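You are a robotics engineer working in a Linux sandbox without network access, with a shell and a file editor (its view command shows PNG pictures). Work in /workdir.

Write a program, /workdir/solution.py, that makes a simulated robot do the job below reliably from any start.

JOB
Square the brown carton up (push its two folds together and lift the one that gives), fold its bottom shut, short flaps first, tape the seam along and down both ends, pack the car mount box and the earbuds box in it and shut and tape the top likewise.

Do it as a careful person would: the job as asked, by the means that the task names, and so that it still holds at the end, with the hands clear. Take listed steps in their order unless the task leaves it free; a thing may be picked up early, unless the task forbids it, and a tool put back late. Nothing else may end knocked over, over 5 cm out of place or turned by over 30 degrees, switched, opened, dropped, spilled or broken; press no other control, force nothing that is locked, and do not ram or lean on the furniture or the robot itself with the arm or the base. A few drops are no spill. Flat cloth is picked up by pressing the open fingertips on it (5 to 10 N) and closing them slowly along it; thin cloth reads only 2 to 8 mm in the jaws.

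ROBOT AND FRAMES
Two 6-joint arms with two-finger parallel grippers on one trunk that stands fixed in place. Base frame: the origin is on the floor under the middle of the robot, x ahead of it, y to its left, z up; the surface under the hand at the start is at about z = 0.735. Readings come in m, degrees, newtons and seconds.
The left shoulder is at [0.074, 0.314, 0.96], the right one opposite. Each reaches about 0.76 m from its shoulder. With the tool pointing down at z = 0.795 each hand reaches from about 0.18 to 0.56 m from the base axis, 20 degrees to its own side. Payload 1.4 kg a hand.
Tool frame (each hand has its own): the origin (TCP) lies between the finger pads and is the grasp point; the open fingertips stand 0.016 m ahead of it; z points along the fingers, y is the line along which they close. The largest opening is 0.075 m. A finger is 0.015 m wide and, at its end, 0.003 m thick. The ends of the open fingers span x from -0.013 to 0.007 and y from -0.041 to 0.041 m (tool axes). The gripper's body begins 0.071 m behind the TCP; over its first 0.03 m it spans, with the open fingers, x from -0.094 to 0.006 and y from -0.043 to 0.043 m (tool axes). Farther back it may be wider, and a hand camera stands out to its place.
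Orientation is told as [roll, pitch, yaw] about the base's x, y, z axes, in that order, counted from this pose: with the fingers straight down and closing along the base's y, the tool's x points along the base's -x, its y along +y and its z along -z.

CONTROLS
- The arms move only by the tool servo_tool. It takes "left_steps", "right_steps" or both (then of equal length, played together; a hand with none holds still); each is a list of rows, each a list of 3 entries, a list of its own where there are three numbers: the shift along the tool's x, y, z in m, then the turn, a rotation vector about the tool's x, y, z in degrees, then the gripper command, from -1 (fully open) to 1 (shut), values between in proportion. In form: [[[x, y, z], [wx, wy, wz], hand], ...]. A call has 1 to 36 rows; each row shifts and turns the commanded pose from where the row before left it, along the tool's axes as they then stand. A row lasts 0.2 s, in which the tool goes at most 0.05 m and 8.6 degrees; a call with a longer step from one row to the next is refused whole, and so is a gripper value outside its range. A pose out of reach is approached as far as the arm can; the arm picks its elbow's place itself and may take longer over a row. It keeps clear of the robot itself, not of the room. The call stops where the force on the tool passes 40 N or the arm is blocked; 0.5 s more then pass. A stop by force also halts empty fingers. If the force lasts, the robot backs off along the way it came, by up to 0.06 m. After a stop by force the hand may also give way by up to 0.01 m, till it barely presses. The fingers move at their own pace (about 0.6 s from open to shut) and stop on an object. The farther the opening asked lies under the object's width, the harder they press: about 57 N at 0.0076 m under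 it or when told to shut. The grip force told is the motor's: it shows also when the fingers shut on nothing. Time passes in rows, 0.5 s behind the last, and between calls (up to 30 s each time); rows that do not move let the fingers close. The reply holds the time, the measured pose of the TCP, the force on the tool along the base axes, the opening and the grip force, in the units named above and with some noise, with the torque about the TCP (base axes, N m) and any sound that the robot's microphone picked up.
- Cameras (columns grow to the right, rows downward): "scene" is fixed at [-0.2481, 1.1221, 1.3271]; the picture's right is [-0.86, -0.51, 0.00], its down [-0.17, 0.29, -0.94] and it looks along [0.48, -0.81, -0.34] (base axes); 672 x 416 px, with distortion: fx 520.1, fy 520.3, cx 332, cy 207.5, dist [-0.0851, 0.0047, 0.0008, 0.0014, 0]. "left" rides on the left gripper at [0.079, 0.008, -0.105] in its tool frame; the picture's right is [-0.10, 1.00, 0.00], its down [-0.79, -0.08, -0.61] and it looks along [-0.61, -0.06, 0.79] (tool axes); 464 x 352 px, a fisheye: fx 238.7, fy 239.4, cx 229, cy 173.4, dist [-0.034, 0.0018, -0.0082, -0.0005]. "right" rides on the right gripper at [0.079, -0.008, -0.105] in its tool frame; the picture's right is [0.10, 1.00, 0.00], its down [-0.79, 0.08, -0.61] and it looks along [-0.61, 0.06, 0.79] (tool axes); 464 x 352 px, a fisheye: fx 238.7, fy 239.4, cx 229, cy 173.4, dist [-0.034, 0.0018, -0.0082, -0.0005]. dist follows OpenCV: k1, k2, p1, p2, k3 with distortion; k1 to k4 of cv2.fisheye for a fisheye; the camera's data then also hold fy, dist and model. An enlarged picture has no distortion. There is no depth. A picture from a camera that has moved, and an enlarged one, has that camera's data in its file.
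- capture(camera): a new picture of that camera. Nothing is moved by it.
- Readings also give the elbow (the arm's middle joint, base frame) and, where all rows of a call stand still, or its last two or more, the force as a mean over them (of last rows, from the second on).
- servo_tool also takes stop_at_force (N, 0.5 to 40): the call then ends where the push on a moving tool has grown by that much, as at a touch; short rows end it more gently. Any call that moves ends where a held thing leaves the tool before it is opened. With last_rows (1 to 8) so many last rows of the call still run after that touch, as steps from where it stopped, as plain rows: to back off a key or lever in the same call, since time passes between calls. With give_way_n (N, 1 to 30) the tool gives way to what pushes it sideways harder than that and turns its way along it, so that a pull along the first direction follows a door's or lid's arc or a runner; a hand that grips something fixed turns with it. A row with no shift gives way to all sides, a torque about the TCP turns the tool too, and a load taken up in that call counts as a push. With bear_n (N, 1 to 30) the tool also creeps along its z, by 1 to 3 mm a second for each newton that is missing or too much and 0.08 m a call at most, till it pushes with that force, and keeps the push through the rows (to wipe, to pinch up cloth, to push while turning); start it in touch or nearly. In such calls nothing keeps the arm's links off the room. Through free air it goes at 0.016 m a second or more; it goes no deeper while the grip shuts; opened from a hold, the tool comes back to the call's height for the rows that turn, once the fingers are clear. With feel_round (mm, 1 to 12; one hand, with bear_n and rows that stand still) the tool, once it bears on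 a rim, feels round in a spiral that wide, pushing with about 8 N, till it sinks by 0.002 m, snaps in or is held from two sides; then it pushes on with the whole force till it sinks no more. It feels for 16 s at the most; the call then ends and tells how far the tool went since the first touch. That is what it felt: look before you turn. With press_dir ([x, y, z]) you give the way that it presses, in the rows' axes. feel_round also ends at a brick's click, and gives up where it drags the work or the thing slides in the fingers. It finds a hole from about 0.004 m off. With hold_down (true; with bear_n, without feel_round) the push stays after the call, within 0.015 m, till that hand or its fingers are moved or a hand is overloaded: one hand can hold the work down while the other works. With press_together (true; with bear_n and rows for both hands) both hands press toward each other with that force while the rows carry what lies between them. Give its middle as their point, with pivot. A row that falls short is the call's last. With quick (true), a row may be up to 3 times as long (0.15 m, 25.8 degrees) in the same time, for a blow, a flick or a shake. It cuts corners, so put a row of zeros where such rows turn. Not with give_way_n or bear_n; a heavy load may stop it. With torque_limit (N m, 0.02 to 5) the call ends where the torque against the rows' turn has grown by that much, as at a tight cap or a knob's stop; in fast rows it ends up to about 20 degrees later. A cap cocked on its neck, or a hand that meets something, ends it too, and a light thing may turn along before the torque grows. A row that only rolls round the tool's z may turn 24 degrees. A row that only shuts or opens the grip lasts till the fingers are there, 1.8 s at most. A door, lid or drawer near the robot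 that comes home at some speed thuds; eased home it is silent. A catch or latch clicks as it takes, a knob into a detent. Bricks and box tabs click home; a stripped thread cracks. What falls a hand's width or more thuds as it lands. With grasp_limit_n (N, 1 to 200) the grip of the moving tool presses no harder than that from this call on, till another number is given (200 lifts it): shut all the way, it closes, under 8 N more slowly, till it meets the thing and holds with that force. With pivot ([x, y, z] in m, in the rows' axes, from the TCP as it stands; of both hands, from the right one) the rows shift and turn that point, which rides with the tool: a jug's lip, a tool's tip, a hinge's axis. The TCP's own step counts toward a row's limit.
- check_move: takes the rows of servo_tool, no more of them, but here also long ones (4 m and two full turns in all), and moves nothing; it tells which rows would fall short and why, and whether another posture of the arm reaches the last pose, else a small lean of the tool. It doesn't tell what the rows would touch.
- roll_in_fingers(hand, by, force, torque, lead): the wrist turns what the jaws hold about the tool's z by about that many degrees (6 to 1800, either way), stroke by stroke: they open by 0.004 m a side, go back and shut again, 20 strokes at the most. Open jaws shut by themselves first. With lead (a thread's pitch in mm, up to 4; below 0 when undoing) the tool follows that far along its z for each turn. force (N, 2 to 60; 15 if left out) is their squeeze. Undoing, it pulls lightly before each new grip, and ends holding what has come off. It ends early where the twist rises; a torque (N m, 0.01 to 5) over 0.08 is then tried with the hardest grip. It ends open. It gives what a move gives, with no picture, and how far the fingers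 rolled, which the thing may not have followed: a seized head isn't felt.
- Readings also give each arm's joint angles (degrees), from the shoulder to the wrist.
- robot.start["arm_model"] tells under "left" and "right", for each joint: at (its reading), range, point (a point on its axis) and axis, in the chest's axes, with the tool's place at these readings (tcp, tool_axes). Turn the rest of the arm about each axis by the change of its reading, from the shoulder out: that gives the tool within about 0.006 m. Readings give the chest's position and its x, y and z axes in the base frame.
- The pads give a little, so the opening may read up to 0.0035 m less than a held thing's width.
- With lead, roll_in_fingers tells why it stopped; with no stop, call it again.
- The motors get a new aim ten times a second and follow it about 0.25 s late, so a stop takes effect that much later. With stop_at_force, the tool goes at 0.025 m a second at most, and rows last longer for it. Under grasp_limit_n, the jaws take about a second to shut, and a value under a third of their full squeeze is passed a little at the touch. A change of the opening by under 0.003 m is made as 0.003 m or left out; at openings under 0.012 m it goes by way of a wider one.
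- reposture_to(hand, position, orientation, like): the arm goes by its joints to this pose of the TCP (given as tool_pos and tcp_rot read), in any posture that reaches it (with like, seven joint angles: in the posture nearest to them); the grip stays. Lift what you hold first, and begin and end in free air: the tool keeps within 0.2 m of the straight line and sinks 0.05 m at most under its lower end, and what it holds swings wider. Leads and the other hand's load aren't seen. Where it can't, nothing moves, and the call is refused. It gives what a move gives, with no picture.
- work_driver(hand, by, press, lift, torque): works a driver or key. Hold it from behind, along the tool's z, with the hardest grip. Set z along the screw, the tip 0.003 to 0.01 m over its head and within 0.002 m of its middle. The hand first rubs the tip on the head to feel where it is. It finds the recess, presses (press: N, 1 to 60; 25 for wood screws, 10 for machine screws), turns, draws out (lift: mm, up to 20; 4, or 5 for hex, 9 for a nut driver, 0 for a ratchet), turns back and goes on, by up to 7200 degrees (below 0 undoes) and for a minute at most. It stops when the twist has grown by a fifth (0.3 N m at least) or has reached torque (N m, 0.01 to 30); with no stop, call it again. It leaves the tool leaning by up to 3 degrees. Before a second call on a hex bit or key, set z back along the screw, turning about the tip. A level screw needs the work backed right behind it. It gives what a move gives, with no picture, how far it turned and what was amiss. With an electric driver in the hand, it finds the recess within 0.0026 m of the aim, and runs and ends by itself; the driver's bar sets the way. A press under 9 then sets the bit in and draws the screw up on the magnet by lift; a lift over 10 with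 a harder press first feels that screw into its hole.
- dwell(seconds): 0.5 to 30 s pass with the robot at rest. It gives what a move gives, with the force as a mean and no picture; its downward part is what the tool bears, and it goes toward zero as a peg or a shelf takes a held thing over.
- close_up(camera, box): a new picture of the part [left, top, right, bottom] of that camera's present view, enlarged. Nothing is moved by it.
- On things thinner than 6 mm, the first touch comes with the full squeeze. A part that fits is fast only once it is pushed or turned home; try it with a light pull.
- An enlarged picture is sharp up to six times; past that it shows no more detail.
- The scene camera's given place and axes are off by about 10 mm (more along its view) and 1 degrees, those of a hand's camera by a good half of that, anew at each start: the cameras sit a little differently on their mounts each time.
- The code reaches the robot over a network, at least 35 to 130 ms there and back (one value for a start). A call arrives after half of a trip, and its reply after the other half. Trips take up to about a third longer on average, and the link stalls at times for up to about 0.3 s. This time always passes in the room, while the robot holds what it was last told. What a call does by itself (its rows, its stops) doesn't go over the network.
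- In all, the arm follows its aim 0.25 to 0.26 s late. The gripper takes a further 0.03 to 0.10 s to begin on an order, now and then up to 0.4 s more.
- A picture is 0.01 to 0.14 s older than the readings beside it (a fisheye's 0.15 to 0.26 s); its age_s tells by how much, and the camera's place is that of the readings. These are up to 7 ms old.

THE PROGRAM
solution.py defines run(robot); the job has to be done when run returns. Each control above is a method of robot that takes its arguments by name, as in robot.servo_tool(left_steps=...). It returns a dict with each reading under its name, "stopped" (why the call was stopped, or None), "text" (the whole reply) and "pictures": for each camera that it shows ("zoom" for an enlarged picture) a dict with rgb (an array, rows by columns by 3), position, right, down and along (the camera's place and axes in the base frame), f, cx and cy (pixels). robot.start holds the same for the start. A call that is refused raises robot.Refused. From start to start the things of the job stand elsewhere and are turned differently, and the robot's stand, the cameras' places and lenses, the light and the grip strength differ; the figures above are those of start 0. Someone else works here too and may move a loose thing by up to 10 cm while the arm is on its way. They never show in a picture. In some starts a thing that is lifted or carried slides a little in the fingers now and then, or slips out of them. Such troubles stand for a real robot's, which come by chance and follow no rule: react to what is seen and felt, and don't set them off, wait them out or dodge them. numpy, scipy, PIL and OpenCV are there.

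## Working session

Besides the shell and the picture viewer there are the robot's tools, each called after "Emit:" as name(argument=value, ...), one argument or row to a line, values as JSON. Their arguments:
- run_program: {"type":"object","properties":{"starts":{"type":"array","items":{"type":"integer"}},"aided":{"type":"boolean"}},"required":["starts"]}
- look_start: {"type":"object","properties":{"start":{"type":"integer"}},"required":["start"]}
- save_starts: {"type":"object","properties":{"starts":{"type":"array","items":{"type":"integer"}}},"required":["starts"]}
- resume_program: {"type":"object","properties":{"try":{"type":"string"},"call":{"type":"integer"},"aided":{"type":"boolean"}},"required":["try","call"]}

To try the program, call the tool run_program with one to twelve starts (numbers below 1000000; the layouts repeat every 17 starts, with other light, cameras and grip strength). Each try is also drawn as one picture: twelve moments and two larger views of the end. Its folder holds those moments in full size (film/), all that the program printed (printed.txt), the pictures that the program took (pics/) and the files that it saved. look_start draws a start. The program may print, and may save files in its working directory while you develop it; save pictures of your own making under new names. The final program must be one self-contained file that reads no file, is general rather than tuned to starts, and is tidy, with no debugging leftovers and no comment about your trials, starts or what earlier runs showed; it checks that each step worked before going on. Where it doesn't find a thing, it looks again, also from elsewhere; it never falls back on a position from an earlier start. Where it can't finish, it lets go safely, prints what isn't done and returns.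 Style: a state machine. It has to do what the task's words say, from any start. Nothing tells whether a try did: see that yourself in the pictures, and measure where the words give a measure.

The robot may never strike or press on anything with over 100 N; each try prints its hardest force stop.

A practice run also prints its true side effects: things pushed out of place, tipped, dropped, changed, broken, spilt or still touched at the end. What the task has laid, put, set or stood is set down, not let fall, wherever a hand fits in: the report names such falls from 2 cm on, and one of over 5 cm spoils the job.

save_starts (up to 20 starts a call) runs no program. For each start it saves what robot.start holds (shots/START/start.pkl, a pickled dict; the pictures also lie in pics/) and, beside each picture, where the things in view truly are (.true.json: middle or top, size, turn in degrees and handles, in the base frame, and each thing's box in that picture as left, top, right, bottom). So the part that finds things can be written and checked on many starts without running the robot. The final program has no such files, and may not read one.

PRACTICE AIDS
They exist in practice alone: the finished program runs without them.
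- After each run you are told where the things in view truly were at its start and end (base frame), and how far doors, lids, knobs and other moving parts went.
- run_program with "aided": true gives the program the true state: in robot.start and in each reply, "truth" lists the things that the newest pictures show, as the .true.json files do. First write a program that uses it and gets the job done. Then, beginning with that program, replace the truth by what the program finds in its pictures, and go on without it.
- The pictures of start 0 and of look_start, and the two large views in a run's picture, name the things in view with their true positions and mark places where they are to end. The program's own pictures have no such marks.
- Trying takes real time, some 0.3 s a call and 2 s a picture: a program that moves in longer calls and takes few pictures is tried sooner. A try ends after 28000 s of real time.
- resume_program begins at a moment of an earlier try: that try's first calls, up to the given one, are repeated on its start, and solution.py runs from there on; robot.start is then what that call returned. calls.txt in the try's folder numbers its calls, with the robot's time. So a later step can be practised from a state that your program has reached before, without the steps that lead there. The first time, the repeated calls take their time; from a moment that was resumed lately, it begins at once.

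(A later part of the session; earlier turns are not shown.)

```bash
cd /workdir && cat p/30_eyes.py; cat p/dev.py; cat mk.sh st.sh show.sh tr.sh; cat src/r.py
```

```text
# ---------------------------------------------------------------- the hand cameras

FINGER = vec((-.008, 0, .016), (.006, 0, .016), (-.008, .003, .016), (.006, .003, .016), (-.014, 0, .011),
             (-.088, 0, -.057), (.006, 0, -.07), (.006, .031, -.058), (-.088, .029, -.057), (-.04, .017, -.012))
TIP_MARKS = vec((.0037, -.0398, .015), (.0037, .0398, .015))   # the open tips as the camera sees them
PALM = grid((-.044, 0, -.079), (.052, .07, .021), (.013, .014, .042))
BALL = vec(*(unit(v) for v in itertools.product((-1, 0, 1), repeat=3) if any(v)))

Match = namedtuple('Match', 'weight share x')


class Eyes:
    """Takes pictures with the hand cameras and learns from them how the arms truly stand."""

    def __init__(self, body):
        self.body = body
        self.told, self.mount, self.grey = {}, {}, {}
        for arm in body.arms:
            view, (p, R) = View(body.robot.start['pictures'][arm.name]), arm.read_pose
            self.told[arm] = self.mount[arm] = R.T @ (view.eye - p), R.T @ view.axes, 1.0
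            self.grey[arm] = np.ones(3)

    def take(self, arm):
        view = View(self.body.note(self.body.robot.capture(camera=arm.name))['pictures'][arm.name])
        place, axes, _ = self.told[arm]
        tool = view.axes @ axes.T
        view.arm, view.joints = arm, {other: other.read_joints for other in self.body.arms}
        view.joints[arm] = arm.told_joints(view.eye - tool @ place, tool)
        view.openings = {other: other.opening for other in self.body.arms}
        return self.place(view)

    def place(self, view):
        """Gives a view the camera's true pose and colours, and hides the robot in it."""
        view.eye, view.axes, view.zoom = self.camera(
            view, view.arm.offset, view.arm.shift, self.mount[view.arm])
        view.balance(self.grey[view.arm])
        view.uncover()
        view.hidden[262:] = 1
        for arm, q in view.joints.items():
            p, R, joints, _ = arm.chain(q + arm.offset)
            for side in (-1, 1):
                view.hide(p + ((FINGER + Y * view.openings[arm] / 2) * vec(1, side, 1)) @ R.T)
            view.hide(p + PALM @ R.T)
            if arm is not view.arm:
                view.hide(p + np.r_[BALL * .03 + vec(.087, 0, -.116), BALL * .04 + vec(-.044, 0, -.12)] @ R.T)
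                for a, b in zip(joints, [*joints[1:], p + R @ vec(-.044, 0, -.1)]):
                    view.hide(np.r_[a + BALL * .055, b + BALL * .055])
        return view

    @staticmethod
    def camera(view, offset, shift, mount):
        p, R = view.arm.fk(view.joints[view.arm] + offset)
        return p - view.arm.shift + shift + R @ mount[0], R @ mount[1], mount[2]

    def learn_grey(self, views):
        """The colour that the board has in each camera."""
        points = grid((.45, -.2, BOARD_TOP), (.13, .36, 0), (.02, .02, 1))[None]
        for arm in self.body.arms:
            self.grey[arm] = np.ones(3)
            seen = [self.place(view).look_at(points) for view in views if view.arm is arm]
            red, blue = np.concatenate([features[trusted][:, :2] for features, trusted in seen]).T
            plain = red - blue < np.percentile(red - blue, 20) + .04
            red, blue = np.median(red[plain]), np.median(blue[plain])
            self.grey[arm] = vec(red, 1 - red - blue, blue)

    def find_tips(self, views):
        """The pixels of the two open fingertips, which stay dark while the rest changes."""
        light, tips = np.median([view.rgb.sum(2) for view in views], 0), []
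        for x, y in views[0].project(TIP_MARKS, self.told[views[0].arm]).round().astype(int):
            patch = cv2.resize(light[y - 32:y + 32, x - 32:x + 32], None, fx=4, fy=4)
            parts = ndimage.label(patch < (np.percentile(patch, 3) + np.median(patch)) / 2)[0]
            rows, columns = np.nonzero(parts == np.bincount(parts[-1], parts[-1] > 0).argmax())
            top = rows < rows.min() + 24
            tips.append(vec(columns[top].mean(), rows[top].mean()) / 4 - .375 + (x - 32, y - 32))
        return np.array(tips)

    def calibrate(self, views):
        """Fits the arms' errors and the places of carton and board to views of those two.
        Gives the two places and the share of their edges that the poorest views show."""
        own = {arm: [view for view in views if view.arm is arm] for arm in self.body.arms}
        tips = {arm: self.find_tips(own[arm]) for arm in own}
        self.learn_grey(views)
        views = [self.place(view) for view in views]
        places = grid((.44, -.15, -50), (.2, .26, 85), (.02, .02, 10))
        flat = places[coloured(views, flat_blocks(0, 0, 0), places).argmax()]

        def errors(x):
            return {arm: (e[:6], e[6:9], (eye + axes @ e[9:12], axes @ turn(e[12:15]), .992 + e[15]))
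                    for (arm, (eye, axes, _)), e in zip(self.told.items(), x[:32].reshape(2, 16))}

        def tip_misses(x):
            return np.ravel([own[arm][0].project(TIP_MARKS, mount) - tips[arm]
                             for arm, (_, _, mount) in errors(x).items()]) / .6

        def poses(x):
            known = errors(x)
            return [self.camera(view, *known[view.arm]) for view in views]

        def build(x):
            return flat_blocks(*x[32:35]) + (board_blocks(*x[35:]) if len(x) > 35 else [])

        def adopt(x):
            for arm, (offset, shift, mount) in errors(x).items():
                arm.calibrate(offset, shift)
                self.mount[arm] = mount
            for view in views:
                self.place(view)

        spread = np.r_[[.5, .5, .5, 3, 3, 3, .012, .012, .012, .004, .004, .008, .6, .6, .6, .007] * 2,
                       .1, .1, 20]
        guess = np.r_[np.zeros(32), flat]
        x = fit(views, build, poses, guess, spread, (34, 26, 20, 14, 10, 6, 4),
                extra=tip_misses, inner=False)[0]
        adopt(x)
        board = self.find_board(views)
        x, found = fit(views, build, poses, np.r_[guess, board], np.r_[spread, .1, .1, 20], (10, 7, 5, 3, 3),
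                       start=np.r_[x, board], extra=tip_misses, inner=False)
        adopt(x)
        quality = np.percentile([support([e])[0] for e in found], 20)
        return self.oriented(views, x[32:35]), x[35:], quality

    @staticmethod
    def find_board(views):
        """The board is darker than the table all round its rim."""
        along = np.linspace(-.9, .9, 12)
        rim = np.concatenate([np.roll(np.c_[along, 0 * along + side], k, 1) for side in (-1, 1) for k in (0, 1)])
        places, score = grid((.46, -.2, 0), (.15, .22, 2), (.008, .008, 2)), 0
        for view in views:
            (inner, seen), (outer, seen_too) = (
                view.look_at(moved(np.c_[rim * (vec(.23, .49) + out), 0 * rim[:, 0] + BOARD_TOP], places))
                for out in (-.009, .009))
            plain = likeness(inner, COLOURS['board']) * likeness(outer, COLOURS['table']) * seen * seen_too
            score += (np.clip(outer[..., 2] - inner[..., 2], -.1, .25) * plain).sum(1)
        return places[score.argmax()]

    @staticmethod
    def oriented(views, flat):
        """The flat carton's place with the yaw that puts its short upper wall where the slots say."""
        lines = grid((-.035, 0, BOARD_TOP + .011), (.012, .115, 0), (.002, .01, 1))
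        lines = lines[abs(lines[:, 1]) > .06]
        places, dark = np.array([flat, flat + vec(0, 0, 180)]), 0
        for view in views:
            features, trusted = view.look_at(moved(lines, places))
            light, seen = features[..., 2].reshape(2, -1, 13), trusted.reshape(2, -1, 13).all(2)
            dark += ((np.median(light, 2) - light.min(2)) * seen).sum(1)
        x, y, yaw = places[dark.argmax()]
        return vec(x, y, wrap(yaw + 90) - 90)

    @staticmethod
    def locate_box(views, box, foot, guess, spans):
        """Finds an upright box with its foot at this height. Gives its place and how well it shows."""
        spots = grid((*guess[:2], foot + box.size[2]), (*spans[:2], 0), [.004] * 3)
        patch, best = grid(ZERO, (.02, .02, 0), [.01] * 3), (guess, 0)
        for view in views:
            features, trusted = view.look_at(patch[:, None] + spots)
            tint = (likeness(features, box.colour) * trusted).sum(0) / (trusted.sum(0) + 2)
            places = [(*spots[k, :2], yaw) for k in np.argsort(-tint)[:260] if tint[k] > .12 for yaw in range(0, 360, 12)]
            if places and best[1] < .8:
                best = max(best, find_print(view, box, np.array(places), foot), key=lambda match: match[1])
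        return best

    @staticmethod
    def settle(views, build, guess, spread):
        """Fits the thing build(x, y, yaw, ...) from this guess."""
        poses = [(view.eye, view.axes, view.zoom) for view in views]
        near = max(1, .3 / min(norm(view.eye - block.centre) for view in views for block in build(*guess)))
        x, found = fit(views, lambda x: build(*x), lambda x: poses, guess, [.02, .02, 12, *spread],
                       np.int32(vec(13, 9, 6, 4, 4) * near))
        if coloured(views, build(0, 0, 0, *x[3:]), x[None, :3])[0] <= 0:
            return Match(-np.inf, 0, x)
        return Match(*support(found, 2.5 * near)[::-1], x)

    def locate(self, views, build, guess, spread, spans):
        """Finds such a thing up to `spans` from the guess. Gives its numbers and the share of its
        edges that the views show."""
        def better(best, seed):
            return max(best, self.settle(views, build, np.r_[seed, guess[3:]], spread), key=lambda match: match.weight)

        places = grid(guess[:3], spans, (.01, .01, 10))
        score = coloured(views, build(0, 0, 0, *guess[3:]), places)
        best, seed = Match(0, 0, vec(*guess)), guess[:3]
        for count in range(40):
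            best = better(best, seed)
            if best.share > (.88 if count < 12 else .55):
                break
            score[(abs(places - seed) < (.025, .025, 25)).all(1)] = -9
            seed = places[score.argmax()]
        for seed in grid(best.x[:3], *[(.015, .015, 8)] * 2):      # one edge may have been taken for the next
            if .4 < best.share < .75:
                best = better(best, seed)
        return best.x, best.share


# ---------------------------------------------------------------- DEV ONLY
import pickle, base64, time as _time
np.set_printoptions(precision=3, suppress=True, linewidth=220)
TRUTH = {}
def to_rpy(R): return Rotation.from_matrix(R @ TOOL_DOWN).as_euler('xyz', degrees=True)
_note = Body.note
def _dev_note(self, reply):
    _note(self, reply); self.last = reply
    if 'truth' in reply:
        self.fresh = {t['name'].replace('brown carton ', ''): t for t in reply['truth'] or []}; TRUTH.update(self.fresh)
    if reply.get('heard'): print('HEARD', self.time, reply['heard'])
    if reply.get('stopped'): print('STOPPED', self.time, reply['stopped'])
    odd = [l for l in reply['text'].split('\n') if l and not l.startswith(('left_', 'right_', 'time_s', 'chest', 'heard', 'left joints allow', 'right joints allow', 'truth', 'stops so far', 'stopped'))]
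    if odd and 'pictures' not in reply or odd and not reply['pictures']: print('TEXT', self.time, odd)
    return reply
Body.note = _dev_note
_joints = Arm.joints
_warned = set()
def _dev_joints(self, goal):
    q, m = self.ik(goal.p - goal.R @ goal.at, goal.R)
    key = (self.name, *np.round(goal.p / .04))
    if m < 2 and key not in _warned: _warned.add(key); print('!! reach', self.name, goal.p, to_rpy(goal.R).round(), q.round(), round(m, 1))
    return _joints(self, goal)
Arm.joints = _dev_joints
def _plain(v):
    if isinstance(v, Arm): return ('@arm', v.name)
    if isinstance(v, (Carton, Held)): return ('@' + type(v).__name__, [_plain(x) for x in v])
    if isinstance(v, dict): return ('@dict', [(_plain(k), _plain(x)) for k, x in v.items()])
    if type(v) in (list, tuple): return type(v)(_plain(x) for x in v)
    return v
def _rich(v, job):
    if type(v) is tuple and len(v) == 2 and isinstance(v[0], str) and v[0][:1] == '@':
        if v[0] == '@arm': return getattr(job, v[1])
        if v[0] == '@dict': return {_rich(k, job): _rich(x, job) for k, x in v[1]}
        if v[0] == '@Held' and len(v[1]) < 5: return None
        return globals()[v[0][1:]](*[_rich(x, job) for x in v[1]])
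    if type(v) in (list, tuple): return type(v)(_rich(x, job) for x in v)
    return v
def _parts(job): return dict(job=job, eyes=job.eyes, left=job.left, right=job.right)
def dump_job(job):
    skip = ('body', 'eyes', 'left', 'right', 'arms', 'views')
    return {n: _plain({k: v for k, v in o.__dict__.items() if k not in skip and not callable(v)}) for n, o in _parts(job).items()}
def load_job(job, D):
    for n, o in _parts(job).items(): o.__dict__.update(_rich(D[n], job))
def cap(b, c='scene'): return b.note(b.robot.capture(camera=c))['pictures'][c]
def pin_project(cam, P):
    P = np.atleast_2d(P) - cam['position']
    x, y, z = P @ cam['right'], P @ cam['down'], P @ cam['along']
    d = cam.get('dist'); fy = cam.get('fy', cam['f'])
    if d is None: a, b = x/z, y/z
    elif cam['model'] == 'fisheye':
        r = np.hypot(x, y) + 1e-12; t = np.arctan2(r, z); t2 = t*t
        k = t*(1+t2*(d[0]+t2*(d[1]+t2*(d[2]+t2*d[3]))))/r; a, b = x*k, y*k
    else:
        x, y = x/z, y/z; r2 = x*x+y*y; k = 1+r2*(d[0]+r2*(d[1]+r2*d[4]))
        a = x*k+2*d[2]*x*y+d[3]*(r2+2*x*x); b = y*k+d[2]*(r2+2*y*y)+2*d[3]*x*y
    return np.stack([cam['cx']+cam['f']*a, cam['cy']+fy*b], -1)
def zoom_at(b, cam, P, half=60):
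    c = cap(b, cam); u, v = pin_project(c, P)[0]; H, W = c['rgb'].shape[:2]
    u = np.clip(u, half, W-half); v = np.clip(v, half, H-half)
    return b.note(b.robot.close_up(camera=cam, box=[int(x) for x in (u-half, v-half, u+half, v+half)]))
def true_carton(b):
    """centre, axes (x left->right, y toward top, z front->back), wall angle, flaps"""
    if type(b.robot).__name__ == 'Mock':
        p, R = b.robot.body('carton'); a = b.robot.d.joint('right wall').qpos[0]
        return p + R @ vec(0.075*np.cos(a), 0, 0.075*np.sin(a)), R, np.degrees(a), {}
    if 'brown carton' not in b.fresh or sum('wall' in k or 'flap' in k for k in b.fresh) < 3: cap(b)
    T = b.fresh
    if 'brown carton' not in T: return None
    a = next((T[k]['now'] if k != 'back wall' else 180-T[k]['now'] for k in ('right wall','left wall','back wall') if k in T), 90)
    d = 0.0765*vec(cos(a), 0, sin(a))
    mid = {'front': -d, 'back': d, 'left': vec(-.112,0,0), 'right': vec(.112,0,0)}
    M, P = [mid['front']], [T['brown carton']['centre']]
    for w, c in mid.items():
        if w+' wall' in T: M.append(c); P.append(T[w+' wall']['centre'])
        for e, sg in (('top', 1), ('bottom', -1)):
            if f'{w} {e} flap' in T: M.append(c + vec(0, sg*(.051 if w in ('front','back') else .047), 0)); P.append(T[f'{w} {e} flap']['pivot'])
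    M, P = np.array(M), np.array(P)
    R = Rotation.align_vectors(P-P.mean(0), M-M.mean(0))[0].as_matrix()
    ab = lambda n: ''.join(w[0] for w in n.split()[:2]) if not n.startswith('back') else 'k'+n.split()[1][0]
    return P.mean(0) - R @ M.mean(0), R, a, {ab(n): round(t['now']) for n, t in sorted(T.items()) if 'flap' in n and abs(t['now']) > .9}
def st(b, tag=''):
    c, R, a, f = true_carton(b)
    print(tag, 't=%.0f' % b.time, 'c', c, 'x', R[:,0].round(2), 'top', R[:,1].round(2), 'wall %.0f' % a, f)
    return c, R, a
def show(b, tag, *arms):
    for a in arms or b.arms:
        p, R = a.pose(); p1, R1 = a.fk(a.q)
        print(tag, 't=%.1f' % b.time, a.name[0], 'tip', p, 'rpy', to_rpy(R).round(), 'err', ((p - p1 - R1 @ TIP)*1000).round(), 'F', a.force, 'o', a.opening, 'q', a.read_joints.round())
#!/bin/bash
# [HALT=0] [X=src/eN.py] mk.sh STOP [run prefix:call ...]   (STOP: state name, "name,2" or none)
cd /workdir; cat p/[0-9]*.py p/dev.py > solution.py
python3 - "$@" >> solution.py <<'P'
import sys,glob,pickle,base64,os,zlib
st=sys.argv[1]; print('STOP =',repr((st.split(',')[0],int(st.split(',')[1])) if ',' in st else st)); print('HALT =',os.environ.get('HALT','1'))
L=[]
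for a in sys.argv[2:]:
    r,c=a.split(':'); S=[s for f in glob.glob(f'/workdir/runs/{r}*/states.pkl') for s in pickle.load(open(f,'rb')) if s['call']==int(c)]
    assert S,a; L+=S[-1:]; print(a,S[-1]['state'],S[-1]['time'],file=sys.stderr)
print('import zlib; STATES = pickle.loads(zlib.decompress(base64.b64decode(%r)))'%base64.b64encode(zlib.compress(pickle.dumps(L))))
P
cat $X src/r.py >> solution.py; python3 -m py_compile solution.py
#!/bin/bash
# st.sh RUN : compact step log
grep -v "spot\|HEARD" runs/$1*/log.txt | sed -E 's/\(0, 0, 0, 0\)//; s/([[ -])0\./\1./g; s/\.([] ])/\1/g; s/  */ /g; s/\[ /[/g; s/ \]/]/g; s/ step //; s/TRUE //; s/ \{\}//; s/[0-9.]*s \[/T [/' | cut -c1-${2:-170}
#!/bin/bash
# show.sh RUNDIR [regex of trace states]
grep -v "  spot\|HEARD.*rip" runs/$1/log.txt | cut -c1-230
[ -n "$2" ] && grep -E " ($2):" runs/$1/trace.txt | sed 's/ rpy \[[^]]*\]//; s/\.\]/]/g; s/\. / /g; s/  */ /g' | cut -c1-150
true
#!/bin/bash
# tr.sh RUN FROM TO : trace lines and log lines between calls
awk -v a=$2 -v b=$3 '{n=substr($1,2)+0} n>=a&&n<=b' runs/$1/trace.txt | sed 's/ rpy \[[^]]*\]//; s/\.\]/]/g; s/\. / /g; s/  */ /g; s/ t=[0-9]*//; s/\[ /[/g; s/ \]/]/g; s/0\././g' | cut -c1-130
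awk -v a=$2 -v b=$3 '/see #/{n=substr($2,2)+0; if(n>=a&&n<=b)print}' runs/$1/log.txt | sed 's/ top \[[^]]*\]//; s/(0, 0, 0, 0)//; s/[0-9.]*s TRUE/T/' | cut -c1-140


# ---- dev runner
import builtins as _b
def print(*a, **k):
    with open('log.txt', 'a') as f: _b.print(*a, **k, file=f)
CALLS = [0]
_note2 = Body.note
def _count(self, reply):
    CALLS[0] += 1
    return _note2(self, reply)
Body.note = _count
AIDED = [False]
SHOTS = []
_take = Eyes.take
def _dev_take(self, arm):
    v = _take(self, arm)
    SHOTS.append(dict(call=CALLS[0], lens={k: x for k, x in v.lens.items() if k != 'rgb'}, png=cv2.imencode('.png', v.lens['rgb'])[1], arm=arm.name,
                      joints={a.name: q for a, q in v.joints.items()}, openings={a.name: o for a, o in v.openings.items()}, truth=self.body.last.get('truth')))
    v.call = CALLS[0]
    return v
Eyes.take = _dev_take
def fmt(c): return '(%.3f %.3f yaw %.0f sh %.0f %s %s)' % (*c[:4], 'UP' if c.standing else 'ly', c.near)
def truth_line(b):
    if not AIDED[0]: return ''
    try: c, R, a, f = true_carton(b)
    except Exception: return 'no truth'
    return 'TRUE %s yaw %.0f top %s wall %.0f %s' % (c, atan2(R[1, 0], R[0, 0]), R[:, 1].round(2), a, f)
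_match = Job.match
def _dev_match(self, stances, spans):
    t = _time.process_time(); q, c = _match(self, stances, spans)
    print('  see #%d q=%.2f' % (self.views[-1].call, q), fmt(c), '%.1fs' % (_time.process_time() - t), truth_line(self.body))
    return q, c
Job.match = _dev_match
_spot = Job.spot
def _dev_spot(self, name, views, guess, spans):
    p = _spot(self, name, views, guess, spans); T = TRUTH.get(name) or next((t for k, t in TRUTH.items() if 'gun' in k and name not in BOXES), None)
    print('  spot #%d' % views[-1].call, name, p, T and (T.get('handles') and T['handles'][0] or T['centre'], T.get('yaw')))
    return p
Job.spot = _dev_spot
_fp = find_print
def find_print(view, box, places, foot):
    r = _fp(view, box, places, foot)
    if foot > .7435: print('  print #%d' % view.call, 'in carton', r[0], '%.2f' % r[1])
    return r
_check_hold = Job.check_hold
def _dev_check_hold(self, arm):
    try: return _check_hold(self, arm)
    finally:
        s = SHOTS[-1]; v = View({**s['lens'], 'rgb': cv2.imdecode(s['png'], 1)}); v.balance(self.eyes.grey[arm]); h = self.held[arm]
        s['held'] = (h.name, h.at, h.axes, np.packbits(h.mask))
        print('  hold #%d' % s['call'], h.name, 'px', h.mask.sum(), 'same %.2f' % (v.pattern(h.mask) @ h.pattern))
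Job.check_hold = _dev_check_hold
def run(robot):
    s0 = robot.start; AIDED[0] = 'truth' in s0
    found = [s for s in STATES if abs(s['time'] - s0['time_s']) < 1.5 and np.allclose(s['left'], s0['left_tool_pos'], atol=.004)] if s0['time_s'] > 0 else []
    if found:
        S = found[-1]; job = Job.__new__(Job); job.body = Body(robot); job.eyes = Eyes.__new__(Eyes); job.eyes.body = job.body
        job.left, job.right = job.arms = job.body.arms; load_job(job, S['job']); job.body.note(s0); state = S['state']; CALLS[0] = S['call']; TRUTH.update(S.get('truth', {}))
        for k, v in globals().get('DEFAULTS', {}).items(): job.__dict__.setdefault(k, v)
    else:
        assert s0['time_s'] == 0
        job, state = Job(robot), 'survey'; job.body.note(s0); CALLS[0] = 0
    b, saved, counts = job.body, [], {}
    def entered(name):
        saved.append(dict(time=b.time, left=b.last['left_tool_pos'] if 'left_tool_pos' in b.last else b.left.read_pose[0], call=CALLS[0], state=name, job=dump_job(job), truth=dict(TRUTH)))
        pickle.dump(saved, open('states.pkl', 'wb')); pickle.dump(SHOTS, open('shots.pkl', 'wb'))
        print('== %s t=%.0f call %d' % (name, b.time, CALLS[0]))
    class Enough(BaseException): pass
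    def wrapped(name):
        f = getattr(job, name)
        def g():
            entered(name); counts[name] = counts.get(name, 0) + 1
            if (name, counts[name]) == STOP or isinstance(STOP, str) and name in STOP.split('+'): raise Enough
            try: return f()
            except Trouble as t:
                print('TROUBLE t=%.0f call %d' % (b.time, CALLS[0]), t)
                if HALT: raise Enough
                raise
        return g
    if 'experiment' in globals(): 
        try: experiment(job)
        finally: entered(state)
        return
    for name in STATE_NAMES: setattr(job, name, wrapped(name))
    try: job.run(state); entered('end')
    except Enough: pass
    finally: pickle.dump(SHOTS, open('shots.pkl', 'wb'))
STATE_NAMES = [n for n in 'survey make_room place_flat square ease_creases tip_up true_up fold_short_flaps fold_long_flaps turn_gun tape spin turn_over pack return_gun'.split() + globals().get('MORE_STATES', []) if hasattr(Job, n)]
import sys as _sys
_play = Body.play
def _dev_play(self, plans, **o):
    f = _sys._getframe(1)
    while f.f_code.co_name in ('move', 'fly', 'grip', 'reach', 'insist', 'play', '_dev_move'): f = f.f_back
    try: return _play(self, plans, **o)
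    finally:
        with open('trace.txt', 'a') as out:
            for a, plan in plans.items():
                at = getattr(a, 'dev_at', TIP); p, R = a.pose(at); p1, R1 = a.fk(plan[-1][0])
                _b.print('#%d t=%.0f %s:%d %s n=%d' % (CALLS[0], self.time, f.f_code.co_name, f.f_lineno, a.name[0], len(plan)), 'p', p, 'rpy', to_rpy(R).round(), 'err', ((p - p1 - R1 @ at) * 1000).round(),
                         'rot', rotvec(R @ R1.T).round(), 'F', a.force.round(), 'o %.3f' % a.opening, 'L%d/%d' % (norm(a.command[0] - a.read_pose[0]) * 1000, norm(rotvec(a.command[1] @ a.read_pose[1].T))), file=out)
Body.play = _dev_play
_move = Body.move
def _dev_move(self, routes, *a, **k):
    for arm, r in routes.items(): arm.dev_at = (r if isinstance(r, Goal) else r[-1]).at
    return _move(self, routes, *a, **k)
Body.move = _dev_move
_load_job = load_job
def load_job(job, D):
    _load_job(job, D)
    for a in job.arms: job.weigh(a)
    if job.board is not None: job.right.wall = job.board[1] - .6
```

```bash
cd /workdir && ./show.sh 096_start21 | head -60; ./tr.sh 096_start21 33 60
```

```text
== survey t=0 call 0
== make_room t=19 call 18
== place_flat t=46 call 35
  see #38 q=0.94 (0.311 -0.241 yaw -101 sh 2 ly (0, 0, 0, 0)) 0.2s TRUE [ 0.321 -0.242  0.747] yaw -101 top [ 0.98 -0.18 -0.  ] wall 2 {}
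  see #46 q=0.91 (0.336 -0.158 yaw -115 sh 2 ly (0, 0, 0, 0)) 0.3s TRUE [ 0.345 -0.163  0.747] yaw -115 top [ 0.9  -0.43  0.  ] wall 2 {}
  see #54 q=0.91 (0.334 -0.148 yaw -116 sh 2 ly (0, 0, 0, 0)) 0.3s TRUE [ 0.346 -0.153  0.747] yaw -116 top [ 0.9  -0.44  0.  ] wall 2 {}
  see #62 q=0.87 (0.334 -0.142 yaw -116 sh 2 ly (0, 0, 0, 0)) 1.2s TRUE [ 0.347 -0.147  0.747] yaw -117 top [ 0.89 -0.45 -0.  ] wall 2 {}
  see #70 q=0.95 (0.337 -0.141 yaw -117 sh 2 ly (0, 0, 0, 0)) 0.2s TRUE [ 0.347 -0.146  0.747] yaw -117 top [ 0.89 -0.46  0.  ] wall 2 {}
  see #78 q=0.94 (0.338 -0.141 yaw -117 sh 2 ly (0, 0, 0, 0)) 0.3s TRUE [ 0.348 -0.145  0.747] yaw -117 top [ 0.89 -0.46  0.  ] wall 2 {}
  see #86 q=0.94 (0.338 -0.139 yaw -117 sh 2 ly (0, 0, 0, 0)) 0.2s TRUE [ 0.348 -0.145  0.747] yaw -117 top [ 0.89 -0.46  0.  ] wall 2 {}
TROUBLE t=140 call 91 the flat carton does not slide into place
place_flat: the flat carton does not slide into place
  see #101 q=0.89 (0.337 -0.142 yaw -116 sh 2 ly (0, 0, 0, 0)) 0.2s TRUE [ 0.348 -0.144  0.747] yaw -117 top [ 0.89 -0.45  0.  ] wall 2 {}
== place_flat t=152 call 101
  see #104 q=0.74 (0.339 -0.136 yaw -117 sh 2 ly (0, 0, 0, 0)) 3.2s no truth
  see #113 q=0.85 (0.335 -0.138 yaw -116 sh 2 ly (0, 0, 0, 0)) 1.1s TRUE [ 0.348 -0.144  0.747] yaw -117 top [ 0.89 -0.45 -0.  ] wall 2 {}
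  see #121 q=0.91 (0.336 -0.140 yaw -116 sh 2 ly (0, 0, 0, 0)) 0.3s TRUE [ 0.348 -0.144  0.747] yaw -117 top [ 0.89 -0.45  0.  ] wall 2 {}
  see #129 q=0.95 (0.342 -0.132 yaw -117 sh 2 ly (0, 0, 0, 0)) 0.2s no truth
  see #138 q=0.96 (0.339 -0.136 yaw -117 sh 2 ly (0, 0, 0, 0)) 0.3s TRUE [ 0.35  -0.14   0.747] yaw -117 top [ 0.89 -0.45 -0.  ] wall 2 {}
  see #146 q=0.92 (0.340 -0.136 yaw -116 sh 2 ly (0, 0, 0, 0)) 0.3s TRUE [ 0.351 -0.14   0.747] yaw -117 top [ 0.89 -0.45 -0.  ] wall 2 {}
  see #154 q=0.94 (0.340 -0.135 yaw -117 sh 2 ly (0, 0, 0, 0)) 0.3s TRUE [ 0.351 -0.14   0.747] yaw -117 top [ 0.89 -0.45  0.  ] wall 2 {}
TROUBLE t=244 call 159 the flat carton does not slide into place
place_flat: the flat carton does not slide into place
  see #169 q=0.92 (0.339 -0.136 yaw -116 sh 2 ly (0, 0, 0, 0)) 0.3s TRUE [ 0.35  -0.139  0.747] yaw -117 top [ 0.89 -0.45 -0.  ] wall 2 {}
== place_flat t=258 call 169
  see #172 q=0.69 (0.343 -0.133 yaw -116 sh 2 ly (0, 0, 0, 0)) 3.9s no truth
  see #181 q=0.94 (0.338 -0.135 yaw -116 sh 2 ly (0, 0, 0, 0)) 0.3s TRUE [ 0.35  -0.14   0.747] yaw -117 top [ 0.89 -0.45 -0.  ] wall 2 {}
  see #189 q=0.96 (0.339 -0.135 yaw -116 sh 2 ly (0, 0, 0, 0)) 0.3s TRUE [ 0.35  -0.139  0.747] yaw -117 top [ 0.89 -0.45  0.  ] wall 2 {}
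  see #197 q=0.94 (0.340 -0.135 yaw -117 sh 2 ly (0, 0, 0, 0)) 0.3s TRUE [ 0.35  -0.139  0.747] yaw -117 top [ 0.89 -0.45 -0.  ] wall 2 {}
  see #205 q=0.95 (0.339 -0.134 yaw -117 sh 2 ly (0, 0, 0, 0)) 0.3s TRUE [ 0.35  -0.139  0.747] yaw -117 top [ 0.89 -0.45 -0.  ] wall 2 {}
  see #213 q=0.96 (0.340 -0.134 yaw -117 sh 2 ly (0, 0, 0, 0)) 0.3s TRUE [ 0.35  -0.139  0.747] yaw -117 top [ 0.89 -0.45  0.  ] wall 2 {}
  see #221 q=0.95 (0.339 -0.134 yaw -116 sh 2 ly (0, 0, 0, 0)) 0.2s TRUE [ 0.35  -0.138  0.747] yaw -117 top [ 0.89 -0.45  0.  ] wall 2 {}
TROUBLE t=350 call 226 the flat carton does not slide into place
place_flat: the flat carton does not slide into place
  see #236 q=0.91 (0.340 -0.135 yaw -116 sh 2 ly (0, 0, 0, 0)) 0.3s TRUE [ 0.35  -0.138  0.747] yaw -117 top [ 0.89 -0.45 -0.  ] wall 2 {}
== place_flat t=364 call 236
  see #239 q=0.76 (0.341 -0.131 yaw -116 sh 2 ly (0, 0, 0, 0)) 1.2s no truth
  see #248 q=0.95 (0.339 -0.134 yaw -116 sh 2 ly (0, 0, 0, 0)) 0.3s TRUE [ 0.35  -0.139  0.747] yaw -116 top [ 0.9  -0.45  0.  ] wall 2 {}
  see #256 q=0.94 (0.339 -0.134 yaw -116 sh 2 ly (0, 0, 0, 0)) 0.3s TRUE [ 0.35  -0.138  0.747] yaw -117 top [ 0.89 -0.45 -0.  ] wall 2 {}
  see #264 q=0.94 (0.339 -0.133 yaw -116 sh 2 ly (0, 0, 0, 0)) 0.3s TRUE [ 0.35  -0.138  0.747] yaw -117 top [ 0.89 -0.45 -0.  ] wall 2 {}
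  see #272 q=0.97 (0.339 -0.133 yaw -116 sh 2 ly (0, 0, 0, 0)) 0.2s TRUE [ 0.35  -0.138  0.747] yaw -116 top [ 0.9  -0.44  0.  ] wall 2 {}
  see #280 q=0.94 (0.339 -0.134 yaw -116 sh 2 ly (0, 0, 0, 0)) 0.3s TRUE [ 0.35  -0.138  0.747] yaw -116 top [ 0.9  -0.44  0.  ] wall 2 {}
  see #288 q=0.95 (0.339 -0.133 yaw -116 sh 2 ly (0, 0, 0, 0)) 0.3s TRUE [ 0.35  -0.137  0.747] yaw -116 top [ 0.9  -0.45  0.  ] wall 2 {}
TROUBLE t=453 call 293 the flat carton does not slide into place
place_flat: the flat carton does not slide into place
  see #303 q=0.90 (0.339 -0.133 yaw -116 sh 2 ly (0, 0, 0, 0)) 0.2s TRUE [ 0.35  -0.137  0.747] yaw -116 top [ 0.9  -0.44 -0.  ] wall 2 {}
== place_flat t=467 call 303
  see #306 q=0.79 (0.341 -0.130 yaw -116 sh 2 ly (0, 0, 0, 0)) 1.1s no truth
  see #315 q=0.93 (0.340 -0.133 yaw -116 sh 2 ly (0, 0, 0, 0)) 0.2s TRUE [ 0.35  -0.137  0.747] yaw -116 top [ 0.9  -0.44 -0.  ] wall 2 {}
  see #323 q=0.94 (0.340 -0.131 yaw -116 sh 2 ly (0, 0, 0, 0)) 0.2s TRUE [ 0.35  -0.137  0.747] yaw -116 top [ 0.9  -0.44 -0.  ] wall 2 {}
  see #331 q=0.90 (0.339 -0.133 yaw -116 sh 2 ly (0, 0, 0, 0)) 0.2s TRUE [ 0.35  -0.136  0.747] yaw -116 top [ 0.9  -0.44 -0.  ] wall 2 {}
  see #339 q=0.96 (0.339 -0.131 yaw -116 sh 2 ly (0, 0, 0, 0)) 0.2s TRUE [ 0.35  -0.136  0.747] yaw -116 top [ 0.9  -0.45  0.  ] wall 2 {}
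  see #347 q=0.95 (0.339 -0.132 yaw -116 sh 2 ly (0, 0, 0, 0)) 0.2s TRUE [ 0.35  -0.136  0.747] yaw -116 top [ 0.9  -0.44 -0.  ] wall 2 {}
  see #355 q=0.91 (0.339 -0.132 yaw -116 sh 2 ly (0, 0, 0, 0)) 0.2s TRUE [ 0.35  -0.136  0.747] yaw -116 top [ 0.9  -0.45 -0.  ] wall 2 {}
TROUBLE t=556 call 360 the flat carton does not slide into place
place_flat: the flat carton does not slide into place
  see #370 q=0.90 (0.339 -0.130 yaw -116 sh 2 ly (0, 0, 0, 0)) 0.2s TRUE [ 0.35  -0.135  0.747] yaw -116 top [ 0.9  -0.45  0.  ] wall 2 {}
== place_flat t=570 call 370
  see #373 q=0.72 (0.341 -0.127 yaw -116 sh 2 ly (0, 0, 0, 0)) 3.3s no truth
  see #382 q=0.96 (0.339 -0.132 yaw -116 sh 2 ly (0, 0, 0, 0)) 0.2s TRUE [ 0.35  -0.135  0.747] yaw -116 top [ 0.9  -0.44  0.  ] wall 2 {}
#33 let_go:1192 l n=4 p [.259 .204 .741] err [-1 4 0] rot [0 -0 0] F [-0 0 0] o .075 L5/0
#34 put:1199 l n=4 p [.26 .202 .853] err [0 2 2] rot [0 -0 1] F [0 0 -2] o .075 L4/0
#36 look:1008 l n=9 p [.329 .303 .973] err [0 2 -0] rot [0 -0 0] F [-4 0 -2] o .075 L1/0
#36 look:1008 r n=9 p [.199 -.432 1.013] err [-2 0 1] rot [-0 -0 -0] F [2 -0 1] o .075 L1/1
#39 slide:1332 l n=12 p [.323 -.097 .814] err [-1 -0 1] rot [-0 -0 -0] F [-1 2 1] o .000 L5/0
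#39 slide:1332 r n=12 p [.298 -.387 .814] err [-1 -1 1] rot [0 0 -0] F [0 1 2] o .000 L4/0
#40 slide:1333 l n=4 p [.317 -.092 .751] err [-6 5 -2] rot [1 1 -0] F [2 -2 9] o .000 L39/6
#40 slide:1333 r n=4 p [.293 -.386 .749] err [-5 0 -4] rot [0 1 -0] F [1 -1 5] o .000 L8/1
#41 slide:1334 l n=20 p [.421 .025 .749] err [9 24 -4] rot [4 -1 2] F [1 -1 -0] o .000 L10/2
#41 slide:1334 r n=20 p [.451 -.277 .752] err [14 11 -1] rot [2 -3 0] F [-3 -1 -0] o .000 L5/0
#42 slide:1335 l n=1 p [.421 .025 .749] err [9 24 -4] rot [4 -1 2] F [1 0 1] o .000 L10/2
#42 slide:1335 r n=1 p [.451 -.277 .751] err [14 12 -2] rot [2 -3 0] F [-2 -1 1] o .000 L5/0
#43 slide:1336 l n=9 p [.415 0 .815] err [2 -1 2] rot [-0 -0 0] F [0 0 -2] o .000 L12/1
#43 slide:1336 r n=9 p [.437 -.289 .815] err [0 -0 2] rot [-0 -0 0] F [-0 0 -3] o .000 L8/0
#44 look:1008 l n=8 p [.239 .181 1.002] err [1 1 1] rot [-0 -0 0] F [4 -3 3] o .075 L5/0
#44 look:1008 r n=8 p [.298 -.364 1.051] err [-0 0 1] rot [-0 -0 -0] F [2 0 -0] o .075 L6/1
#47 slide:1332 l n=9 p [.365 -.015 .812] err [-3 2 -1] rot [-0 0 0] F [-4 3 1] o .000 L7/0
#47 slide:1332 r n=9 p [.305 -.299 .813] err [0 1 0] rot [0 0 0] F [1 0 2] o .000 L5/1
#48 slide:1333 l n=4 p [.363 -.009 .75] err [-5 7 -3] rot [1 1 0] F [-0 -1 7] o .000 L31/5
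#48 slide:1333 r n=4 p [.3 -.298 .75] err [-5 1 -3] rot [0 1 -0] F [2 1 4] o .000 L9/1
#49 slide:1334 l n=14 p [.382 .029 .75] err [9 23 -3] rot [3 -1 2] F [1 0 1] o .000 L8/1
#49 slide:1334 r n=14 p [.455 -.27 .751] err [19 6 -2] rot [1 -4 -0] F [-4 -1 1] o .000 L5/0
#50 slide:1335 l n=1 p [.382 .029 .75] err [9 23 -3] rot [4 -1 2] F [0 -1 -0] o .000 L8/1
#50 slide:1335 r n=1 p [.456 -.27 .752] err [20 6 -1] rot [1 -4 -0] F [-3 -0 0] o .000 L5/0
#51 slide:1336 l n=8 p [.374 .006 .815] err [1 -0 2] rot [-0 -0 0] F [1 -1 -1] o .000 L11/1
#51 slide:1336 r n=8 p [.438 -.277 .815] err [2 -0 2] rot [-0 -1 -0] F [-0 -0 -2] o .000 L8/0
#52 look:1008 l n=8 p [.236 .158 1.05] err [-0 1 -0] rot [0 0 0] F [3 -2 1] o .075 L5/0
#52 look:1008 r n=8 p [.278 -.355 1.051] err [0 0 1] rot [0 -1 0] F [-2 1 -2] o .075 L5/0
#55 slide:1332 l n=8 p [.366 -.005 .813] err [-1 1 0] rot [0 0 -0] F [-4 4 1] o .000 L5/0
#55 slide:1332 r n=8 p [.303 -.289 .813] err [0 -0 0] rot [-0 -0 0] F [1 0 2] o .000 L4/0
#56 slide:1333 l n=4 p [.361 -.002 .75] err [-5 4 -3] rot [1 1 0] F [1 -0 7] o .000 L31/5
#56 slide:1333 r n=4 p [.295 -.29 .75] err [-7 -1 -3] rot [-0 1 -0] F [0 1 2] o .000 L6/1
#57 slide:1334 l n=14 p [.39 .007 .755] err [17 1 2] rot [-1 -3 1] F [-1 1 -1] o .000 L13/2
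#57 slide:1334 r n=14 p [.458 -.272 .753] err [21 5 -0] rot [1 -4 -0] F [-4 0 1] o .000 L5/0
#58 slide:1335 l n=1 p [.39 .008 .755] err [17 1 2] rot [-1 -3 1] F [0 1 -1] o .000 L13/2
#58 slide:1335 r n=1 p [.458 -.27 .753] err [21 6 -0] rot [1 -4 -0] F [-3 0 1] o .000 L4/0
#59 slide:1336 l n=9 p [.374 .006 .814] err [1 -1 1] rot [-1 -0 -0] F [-1 1 -2] o .000 L11/0
#59 slide:1336 r n=9 p [.439 -.274 .815] err [2 2 2] rot [0 -0 -0] F [0 -0 -2] o .000 L7/0
#60 look:1008 l n=8 p [.237 .158 1.049] err [1 1 -1] rot [0 0 -0] F [2 1 -0] o .075 L6/0
#60 look:1008 r n=8 p [.279 -.354 1.053] err [1 2 3] rot [-0 -1 0] F [-2 1 -1] o .075 L4/0
  see #38 q=0.94 (0.311 -0.241 yaw -101 sh 2 ly ) T [ 0.321 -0.242  0.747] yaw -101 wall 2 {}
  see #46 q=0.91 (0.336 -0.158 yaw -115 sh 2 ly ) T [ 0.345 -0.163  0.747] yaw -115 wall 2 {}
  see #54 q=0.91 (0.334 -0.148 yaw -116 sh 2 ly ) T [ 0.346 -0.153  0.747] yaw -116 wall 2 {}
```

```bash
cd /workdir && grep -n "STOPPED" runs/0[6-9]*/log.txt | grep -vi "force\|blocked" | cut -c1-200; sed -n 1,140p p/20_see.py | grep -n -A22 "def gun_blocks"; grep -n "BOXES" -A4 p/20_see.py | head -20
```

```text
runs/082_start16/log.txt:23:STOPPED 112.2 stopped in row 3 (left hand): the held thing left the tool; the commanded pose is now the measured one
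runs/090_start12/log.txt:62:STOPPED 449.8 stopped in row 4 (right hand): the held thing left the tool; the commanded pose is now the measured one
runs/090_start14/log.txt:9:STOPPED 41.4 stopped in row 4 (left hand): the held thing left the tool; the commanded pose is now the measured one
runs/093_start12/log.txt:9:STOPPED 39.2 stopped in row 1 (left hand): the held thing left the tool; the commanded pose is now the measured one
runs/093_start25/log.txt:9:STOPPED 39.9 stopped in row 3 (left hand): the held thing left the tool; the commanded pose is now the measured one
runs/093_start25/log.txt:114:STOPPED 602.0 stopped in row 4 (left hand): the held thing left the tool; the commanded pose is now the measured one
runs/095_start25/log.txt:39:STOPPED 296.8 stopped in row 4 (right hand): the held thing left the tool; the commanded pose is now the measured one
runs/095_start25/log.txt:155:STOPPED 943.9 stopped in row 16 (right hand): the held thing left the tool; the commanded pose is now the measured one
runs/095_start35/log.txt:42:STOPPED 303.6 stopped in row 1 (right hand): the held thing left the tool; the commanded pose is now the measured one
runs/095_start36/log.txt:62:STOPPED 424.6 stopped in row 5 (right hand): the held thing left the tool; the commanded pose is now the measured one
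runs/096_start12/log.txt:73:STOPPED 519.7 stopped in row 6 (right hand): the held thing left the tool; the commanded pose is now the measured one
runs/096_start20/log.txt:40:STOPPED 305.7 stopped in row 4 (right hand): the held thing left the tool; the commanded pose is now the measured one
runs/096_start22/log.txt:114:STOPPED 751.9 stopped in row 4 (right hand): the held thing left the tool; the commanded pose is now the measured one
runs/096_start25/log.txt:109:STOPPED 689.2 stopped in row 4 (right hand): the held thing left the tool; the commanded pose is now the measured one
runs/096_start34/log.txt:60:STOPPED 432.4 stopped in row 5 (right hand): the held thing left the tool; the commanded pose is now the measured one
runs/096_start36/log.txt:118:STOPPED 770.2 stopped in row 2 (right hand): the held thing left the tool; the commanded pose is now the measured one
65:def gun_blocks(handle, axes):
66-    """The axes run from the handle to the nose, toward the roll, and up when the gun lies."""
67-    roll = handle + axes @ vec(.1205, .024, 0)
68-    return ([Block(handle, axes, half, 'red') for half in vec((.063, .0115, .011), (.063, .008, .0145))]
69-            + disc_blocks(roll, axes, .0525, .024, 'tape') + disc_blocks(roll + axes[:, 2] * .024, axes, .037, .001, 'red'))
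70-
71-
72-def stacked(blocks):
73-    return [np.array(part) for part in list(zip(*blocks))[:3]]
74-
75-
76-def first_hit(blocks, eye, rays):
77-    """For each ray the block that it meets first (-1: none), that block's face and the distance."""
78-    centres, axes, halves = stacked(blocks)
79-    start = np.einsum('bi,bij->bj', eye - centres, axes)
80-    ways = np.einsum('ni,bij->nbj', rays, axes) + 1e-12
81-    one, two = (-halves - start) / ways, (halves - start) / ways
82-    entries = np.minimum(one, two)
83-    entry = entries.max(2)
84-    entry[(entry > np.maximum(one, two).min(2)) | (entry < 0)] = np.inf
85-    rows, block = np.arange(len(rays)), entry.argmin(1)
86-    face, depth = entries[rows, block].argmax(1), entry[rows, block]
87-    return np.where(np.isfinite(depth), block, -1), axes[block, :, face], depth
8:BOXES = {'car mount box': Box(vec(.105, .055, .048), 1.5, (.394, .364),
9-                              ('1110000000000111242123979', '1221000000000000243123747', '1441000165000000153113758',
10-                               '2431024587443010043113879', '1341048888886161032112646', '1441048888887671262112868')),
11-         'earbuds box': Box(vec(.075, .054, .032), .6, (.475, .16),
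12-                            ('777777777777677999', '777777777777567888', '756763477777567888',
```

```bash
cd /workdir && ls runs/096_start34 runs/096_start34/film; ./tr.sh 096_start34 228 240; cat src/vt.py src/dry.py
```

```text
runs/096_start34:
calls.txt
film
film.png
log.txt
pics
printed.txt
shots.pkl
solution.py
states.pkl
trace.txt

runs/096_start34/film:
00_0s.png
01_29s.png
02_66s.png
03_91s.png
04_116s.png
05_144s.png
06_239s.png
07_300s.png
08_393s.png
09_499s.png
10_746s.png
11_856s.png
#228 roll:1629 r n=3 p [.414 .011 .938] err [5 -6 6] rot [0 -1 -1] F [-2 -4 1] o .022 L28/7
#229 run_strip:1650 l n=5 p [.407 .081 .983] err [-1 0 1] rot [-0 -0 0] F [-3 0 -2] o .045 L9/0
#230 run_strip:1651 l n=15 p [.327 .396 .973] err [-1 -0 -0] rot [-0 0 -0] F [-1 -1 -2] o .045 L5/0
#231 roll:1629 r n=3 p [.411 .05 .938] err [5 -3 7] rot [0 -1 -1] F [-2 -3 1] o .022 L34/8
#232 roll:1629 r n=4 p [.408 .088 .939] err [6 -3 7] rot [0 -1 -1] F [-1 -3 2] o .022 L36/9
#233 roll:1629 r n=3 p [.406 .118 .939] err [7 -2 8] rot [1 -1 -1] F [-1 -5 2] o .022 L37/9
#234 roll:1629 r n=2 p [.392 .14 .924] err [-4 1 -8] rot [-0 1 -0] F [0 -2 1] o .022 L26/8
#235 roll:1629 r n=3 p [.399 .143 .929] err [-4 3 -2] rot [0 1 0] F [2 4 -2] o .022 L36/6
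#236 run_strip:1659 r n=10 p [.424 .154 1.064] err [0 236 64] rot [7 -6 -1] F [-0 0 1] o .000 L0/0
#237 lift_clear:1800 l n=1 p [.326 .396 .958] err [-2 0 0] rot [0 0 0] F [3 1 1] o .045 L4/0
#238 lift_clear:1802 l n=5 p [.324 .395 1.023] err [-1 0 1] rot [0 -0 0] F [-3 -2 -2] o .045 L2/0
#239 lift_clear:1800 r n=1 p [.439 .006 1.183] err [-0 -0 1] rot [0 -0 0] F [1 2 2] o .012 L3/0
#240 lift_clear:1802 r n=5 p [.396 -.01 1.215] err [-2 -1 3] rot [0 -0 0] F [-1 -3 -3] o .012 L2/0
import glob,json,pickle,base64,sys,time
for f in sorted(glob.glob('/workdir/p/[0-9]*.py')): exec(open(f).read())
np.set_printoptions(precision=3,suppress=True,linewidth=220)
def draw(v,blocks,sc=2,reach=3,rows=None):
    im=cv2.resize(np.ascontiguousarray(v.lens['rgb'][...,::-1]),None,fx=sc,fy=sc,interpolation=cv2.INTER_CUBIC)
    h=cv2.resize(v.hidden,None,fx=sc,fy=sc,interpolation=0)>0; im[h]=im[h]//2+np.uint8([60,0,0])
    e=v.edges(blocks,reach)
    if e:
        P=v.project(placed(blocks,e.owners,e.places))
        for p,s,d in zip(P,e.strength,e.shift): cv2.circle(im,tuple(np.int32(((p+.5)*sc-.5)*4)),3 if sc<2 else 5,(0,255,0) if s>.3 and abs(d)<1 else (0,255,255) if s>.3 else (0,0,255),-1,shift=2)
    return im[:int(rows*sc)] if rows else im
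def mont(ims,cols,fn='/workdir/v/a.png'):
    H,W=max(i.shape[0] for i in ims),max(i.shape[1] for i in ims)
    ims=[cv2.copyMakeBorder(i,0,H-i.shape[0],0,W-i.shape[1],0) for i in ims]; ims+=[ims[0]*0]*(-len(ims)%cols)
    cv2.imwrite(fn,np.vstack([np.hstack(ims[i:i+cols]) for i in range(0,len(ims),cols)]))
def things(L): return {t['name'].replace('brown carton ',''):t for t in L}
import types,os
exec(open('/workdir/p/dev.py').read())
def load(run,call=1e9):
    """Job as it stood at the last state entry before this call, and {call: View}"""
    d=sorted(glob.glob(f'/workdir/runs/{run}*'))[0]; L=pickle.load(open(d+'/states.pkl','rb')); S=[s for s in L if s['call']<=call and s['call']>0]; S=S[-1] if S else L[0]
    st=pickle.load(open('/workdir/shots/0/start.pkl','rb')); job=Job(types.SimpleNamespace(start=st)); load_job(job,S['job']); V={}
    for s in pickle.load(open(d+'/shots.pkl','rb')):
        v=View({**s['lens'],'rgb':cv2.imdecode(s['png'],1)}); v.arm=getattr(job,s['arm']); v.joints={getattr(job,k):q for k,q in s['joints'].items()}; v.openings={getattr(job,k):q for k,q in s['openings'].items()}
        v.truth=things(s['truth'] or []); v.call=s['call']; V[s['call']]=job.eyes.place(v)
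    return job,V
"""kinematic dry run: margins of every planned point"""
import glob,pickle,types,sys,os
for f in sorted(glob.glob('/workdir/p/[0-9]*.py')): exec(open(f).read())
np.set_printoptions(precision=3,suppress=True,linewidth=220)
ST=pickle.load(open('/workdir/shots/0/start.pkl','rb'))
LOG=[];angles=lambda R:Rotation.from_matrix(R @ TOOL_DOWN).as_euler('xyz', degrees=True)
_j=Arm.joints
def where():
    f=sys._getframe(2)
    while f and (f.f_code.co_name in('move','fly','leg','duration','<listcomp>','<genexpr>','<dictcomp>','joints','play','insist','reach','grip','max') ): f=f.f_back
    return '%s:%d'%(f.f_code.co_name,f.f_lineno)
def joints(s,g):
    LOG.append((s.ease(g),s.name[0],where(),g.p.round(3),angles(g.R).round(),_j(s,g).round()));return _j(s,g)
Arm.joints=joints
def play(s,plans,**o):
    for a,pl in plans.items():
        a.q,a.lead,a.grip=pl[-1];a.read_joints=a.q.copy();a.opening=(1-a.grip)/2*.075
        if o.get('grasp_limit_n') and a.grip==SHUT: a.opening=s.width
    s.time+=len(pl)*.2+.7;s.sounds+='rip'
Body.play=play;Body.wait=lambda s,t:setattr(s,'time',s.time+t)
def make(carton,board=(.45,-.08,0)):
    job=Job(types.SimpleNamespace(start=ST));job.board=vec(*board);job.bench=vec(.435,-.01,0);job.carton=carton;job.right.wall=board[1]-.6
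    job.eyes.take=lambda a:types.SimpleNamespace(covered=lambda b:0,pattern=lambda m:0)
    job.match=lambda st,sp:(1,st[0]);job.holds=lambda n:True;job.check_hold=lambda a:None;job.taped=lambda *a:True
    def spot(name,v,g,s): job.body.width=.023 if name==GUN else .054;return np.array(g)
    job.spot=spot;job.places={GUN:GUN_REST.copy(),'car mount box':vec(.4,.3,10),'earbuds box':vec(.3,.42,30)};job.gun_home=vec(.36,-.55,10)
    for a in job.arms: a.q=vec(*REST);a.read_joints=a.q.copy()
    return job
def worst(job,state):
    del LOG[:]
    try: getattr(job,state)()
    except Trouble as t: print('T',t,end=' ')
    return min([l for l in LOG if 'find_c' not in l[2]],key=lambda l:l[0])
def table(state,near,far=UNFOLDED,standing=True,xs=(.37,.40,.43,.46),ys=(-.08,-.04,0,.04,.08),yaw=-90):
    print(state,'ys',ys)
    for x in xs:
        W=[worst(make(Carton(x,y,yaw,90,standing,near,far)),state) for y in ys]
        print(' x %.3f'%x,' '.join('%4.0f %s %-22s'%w[:3] for w in W))
```

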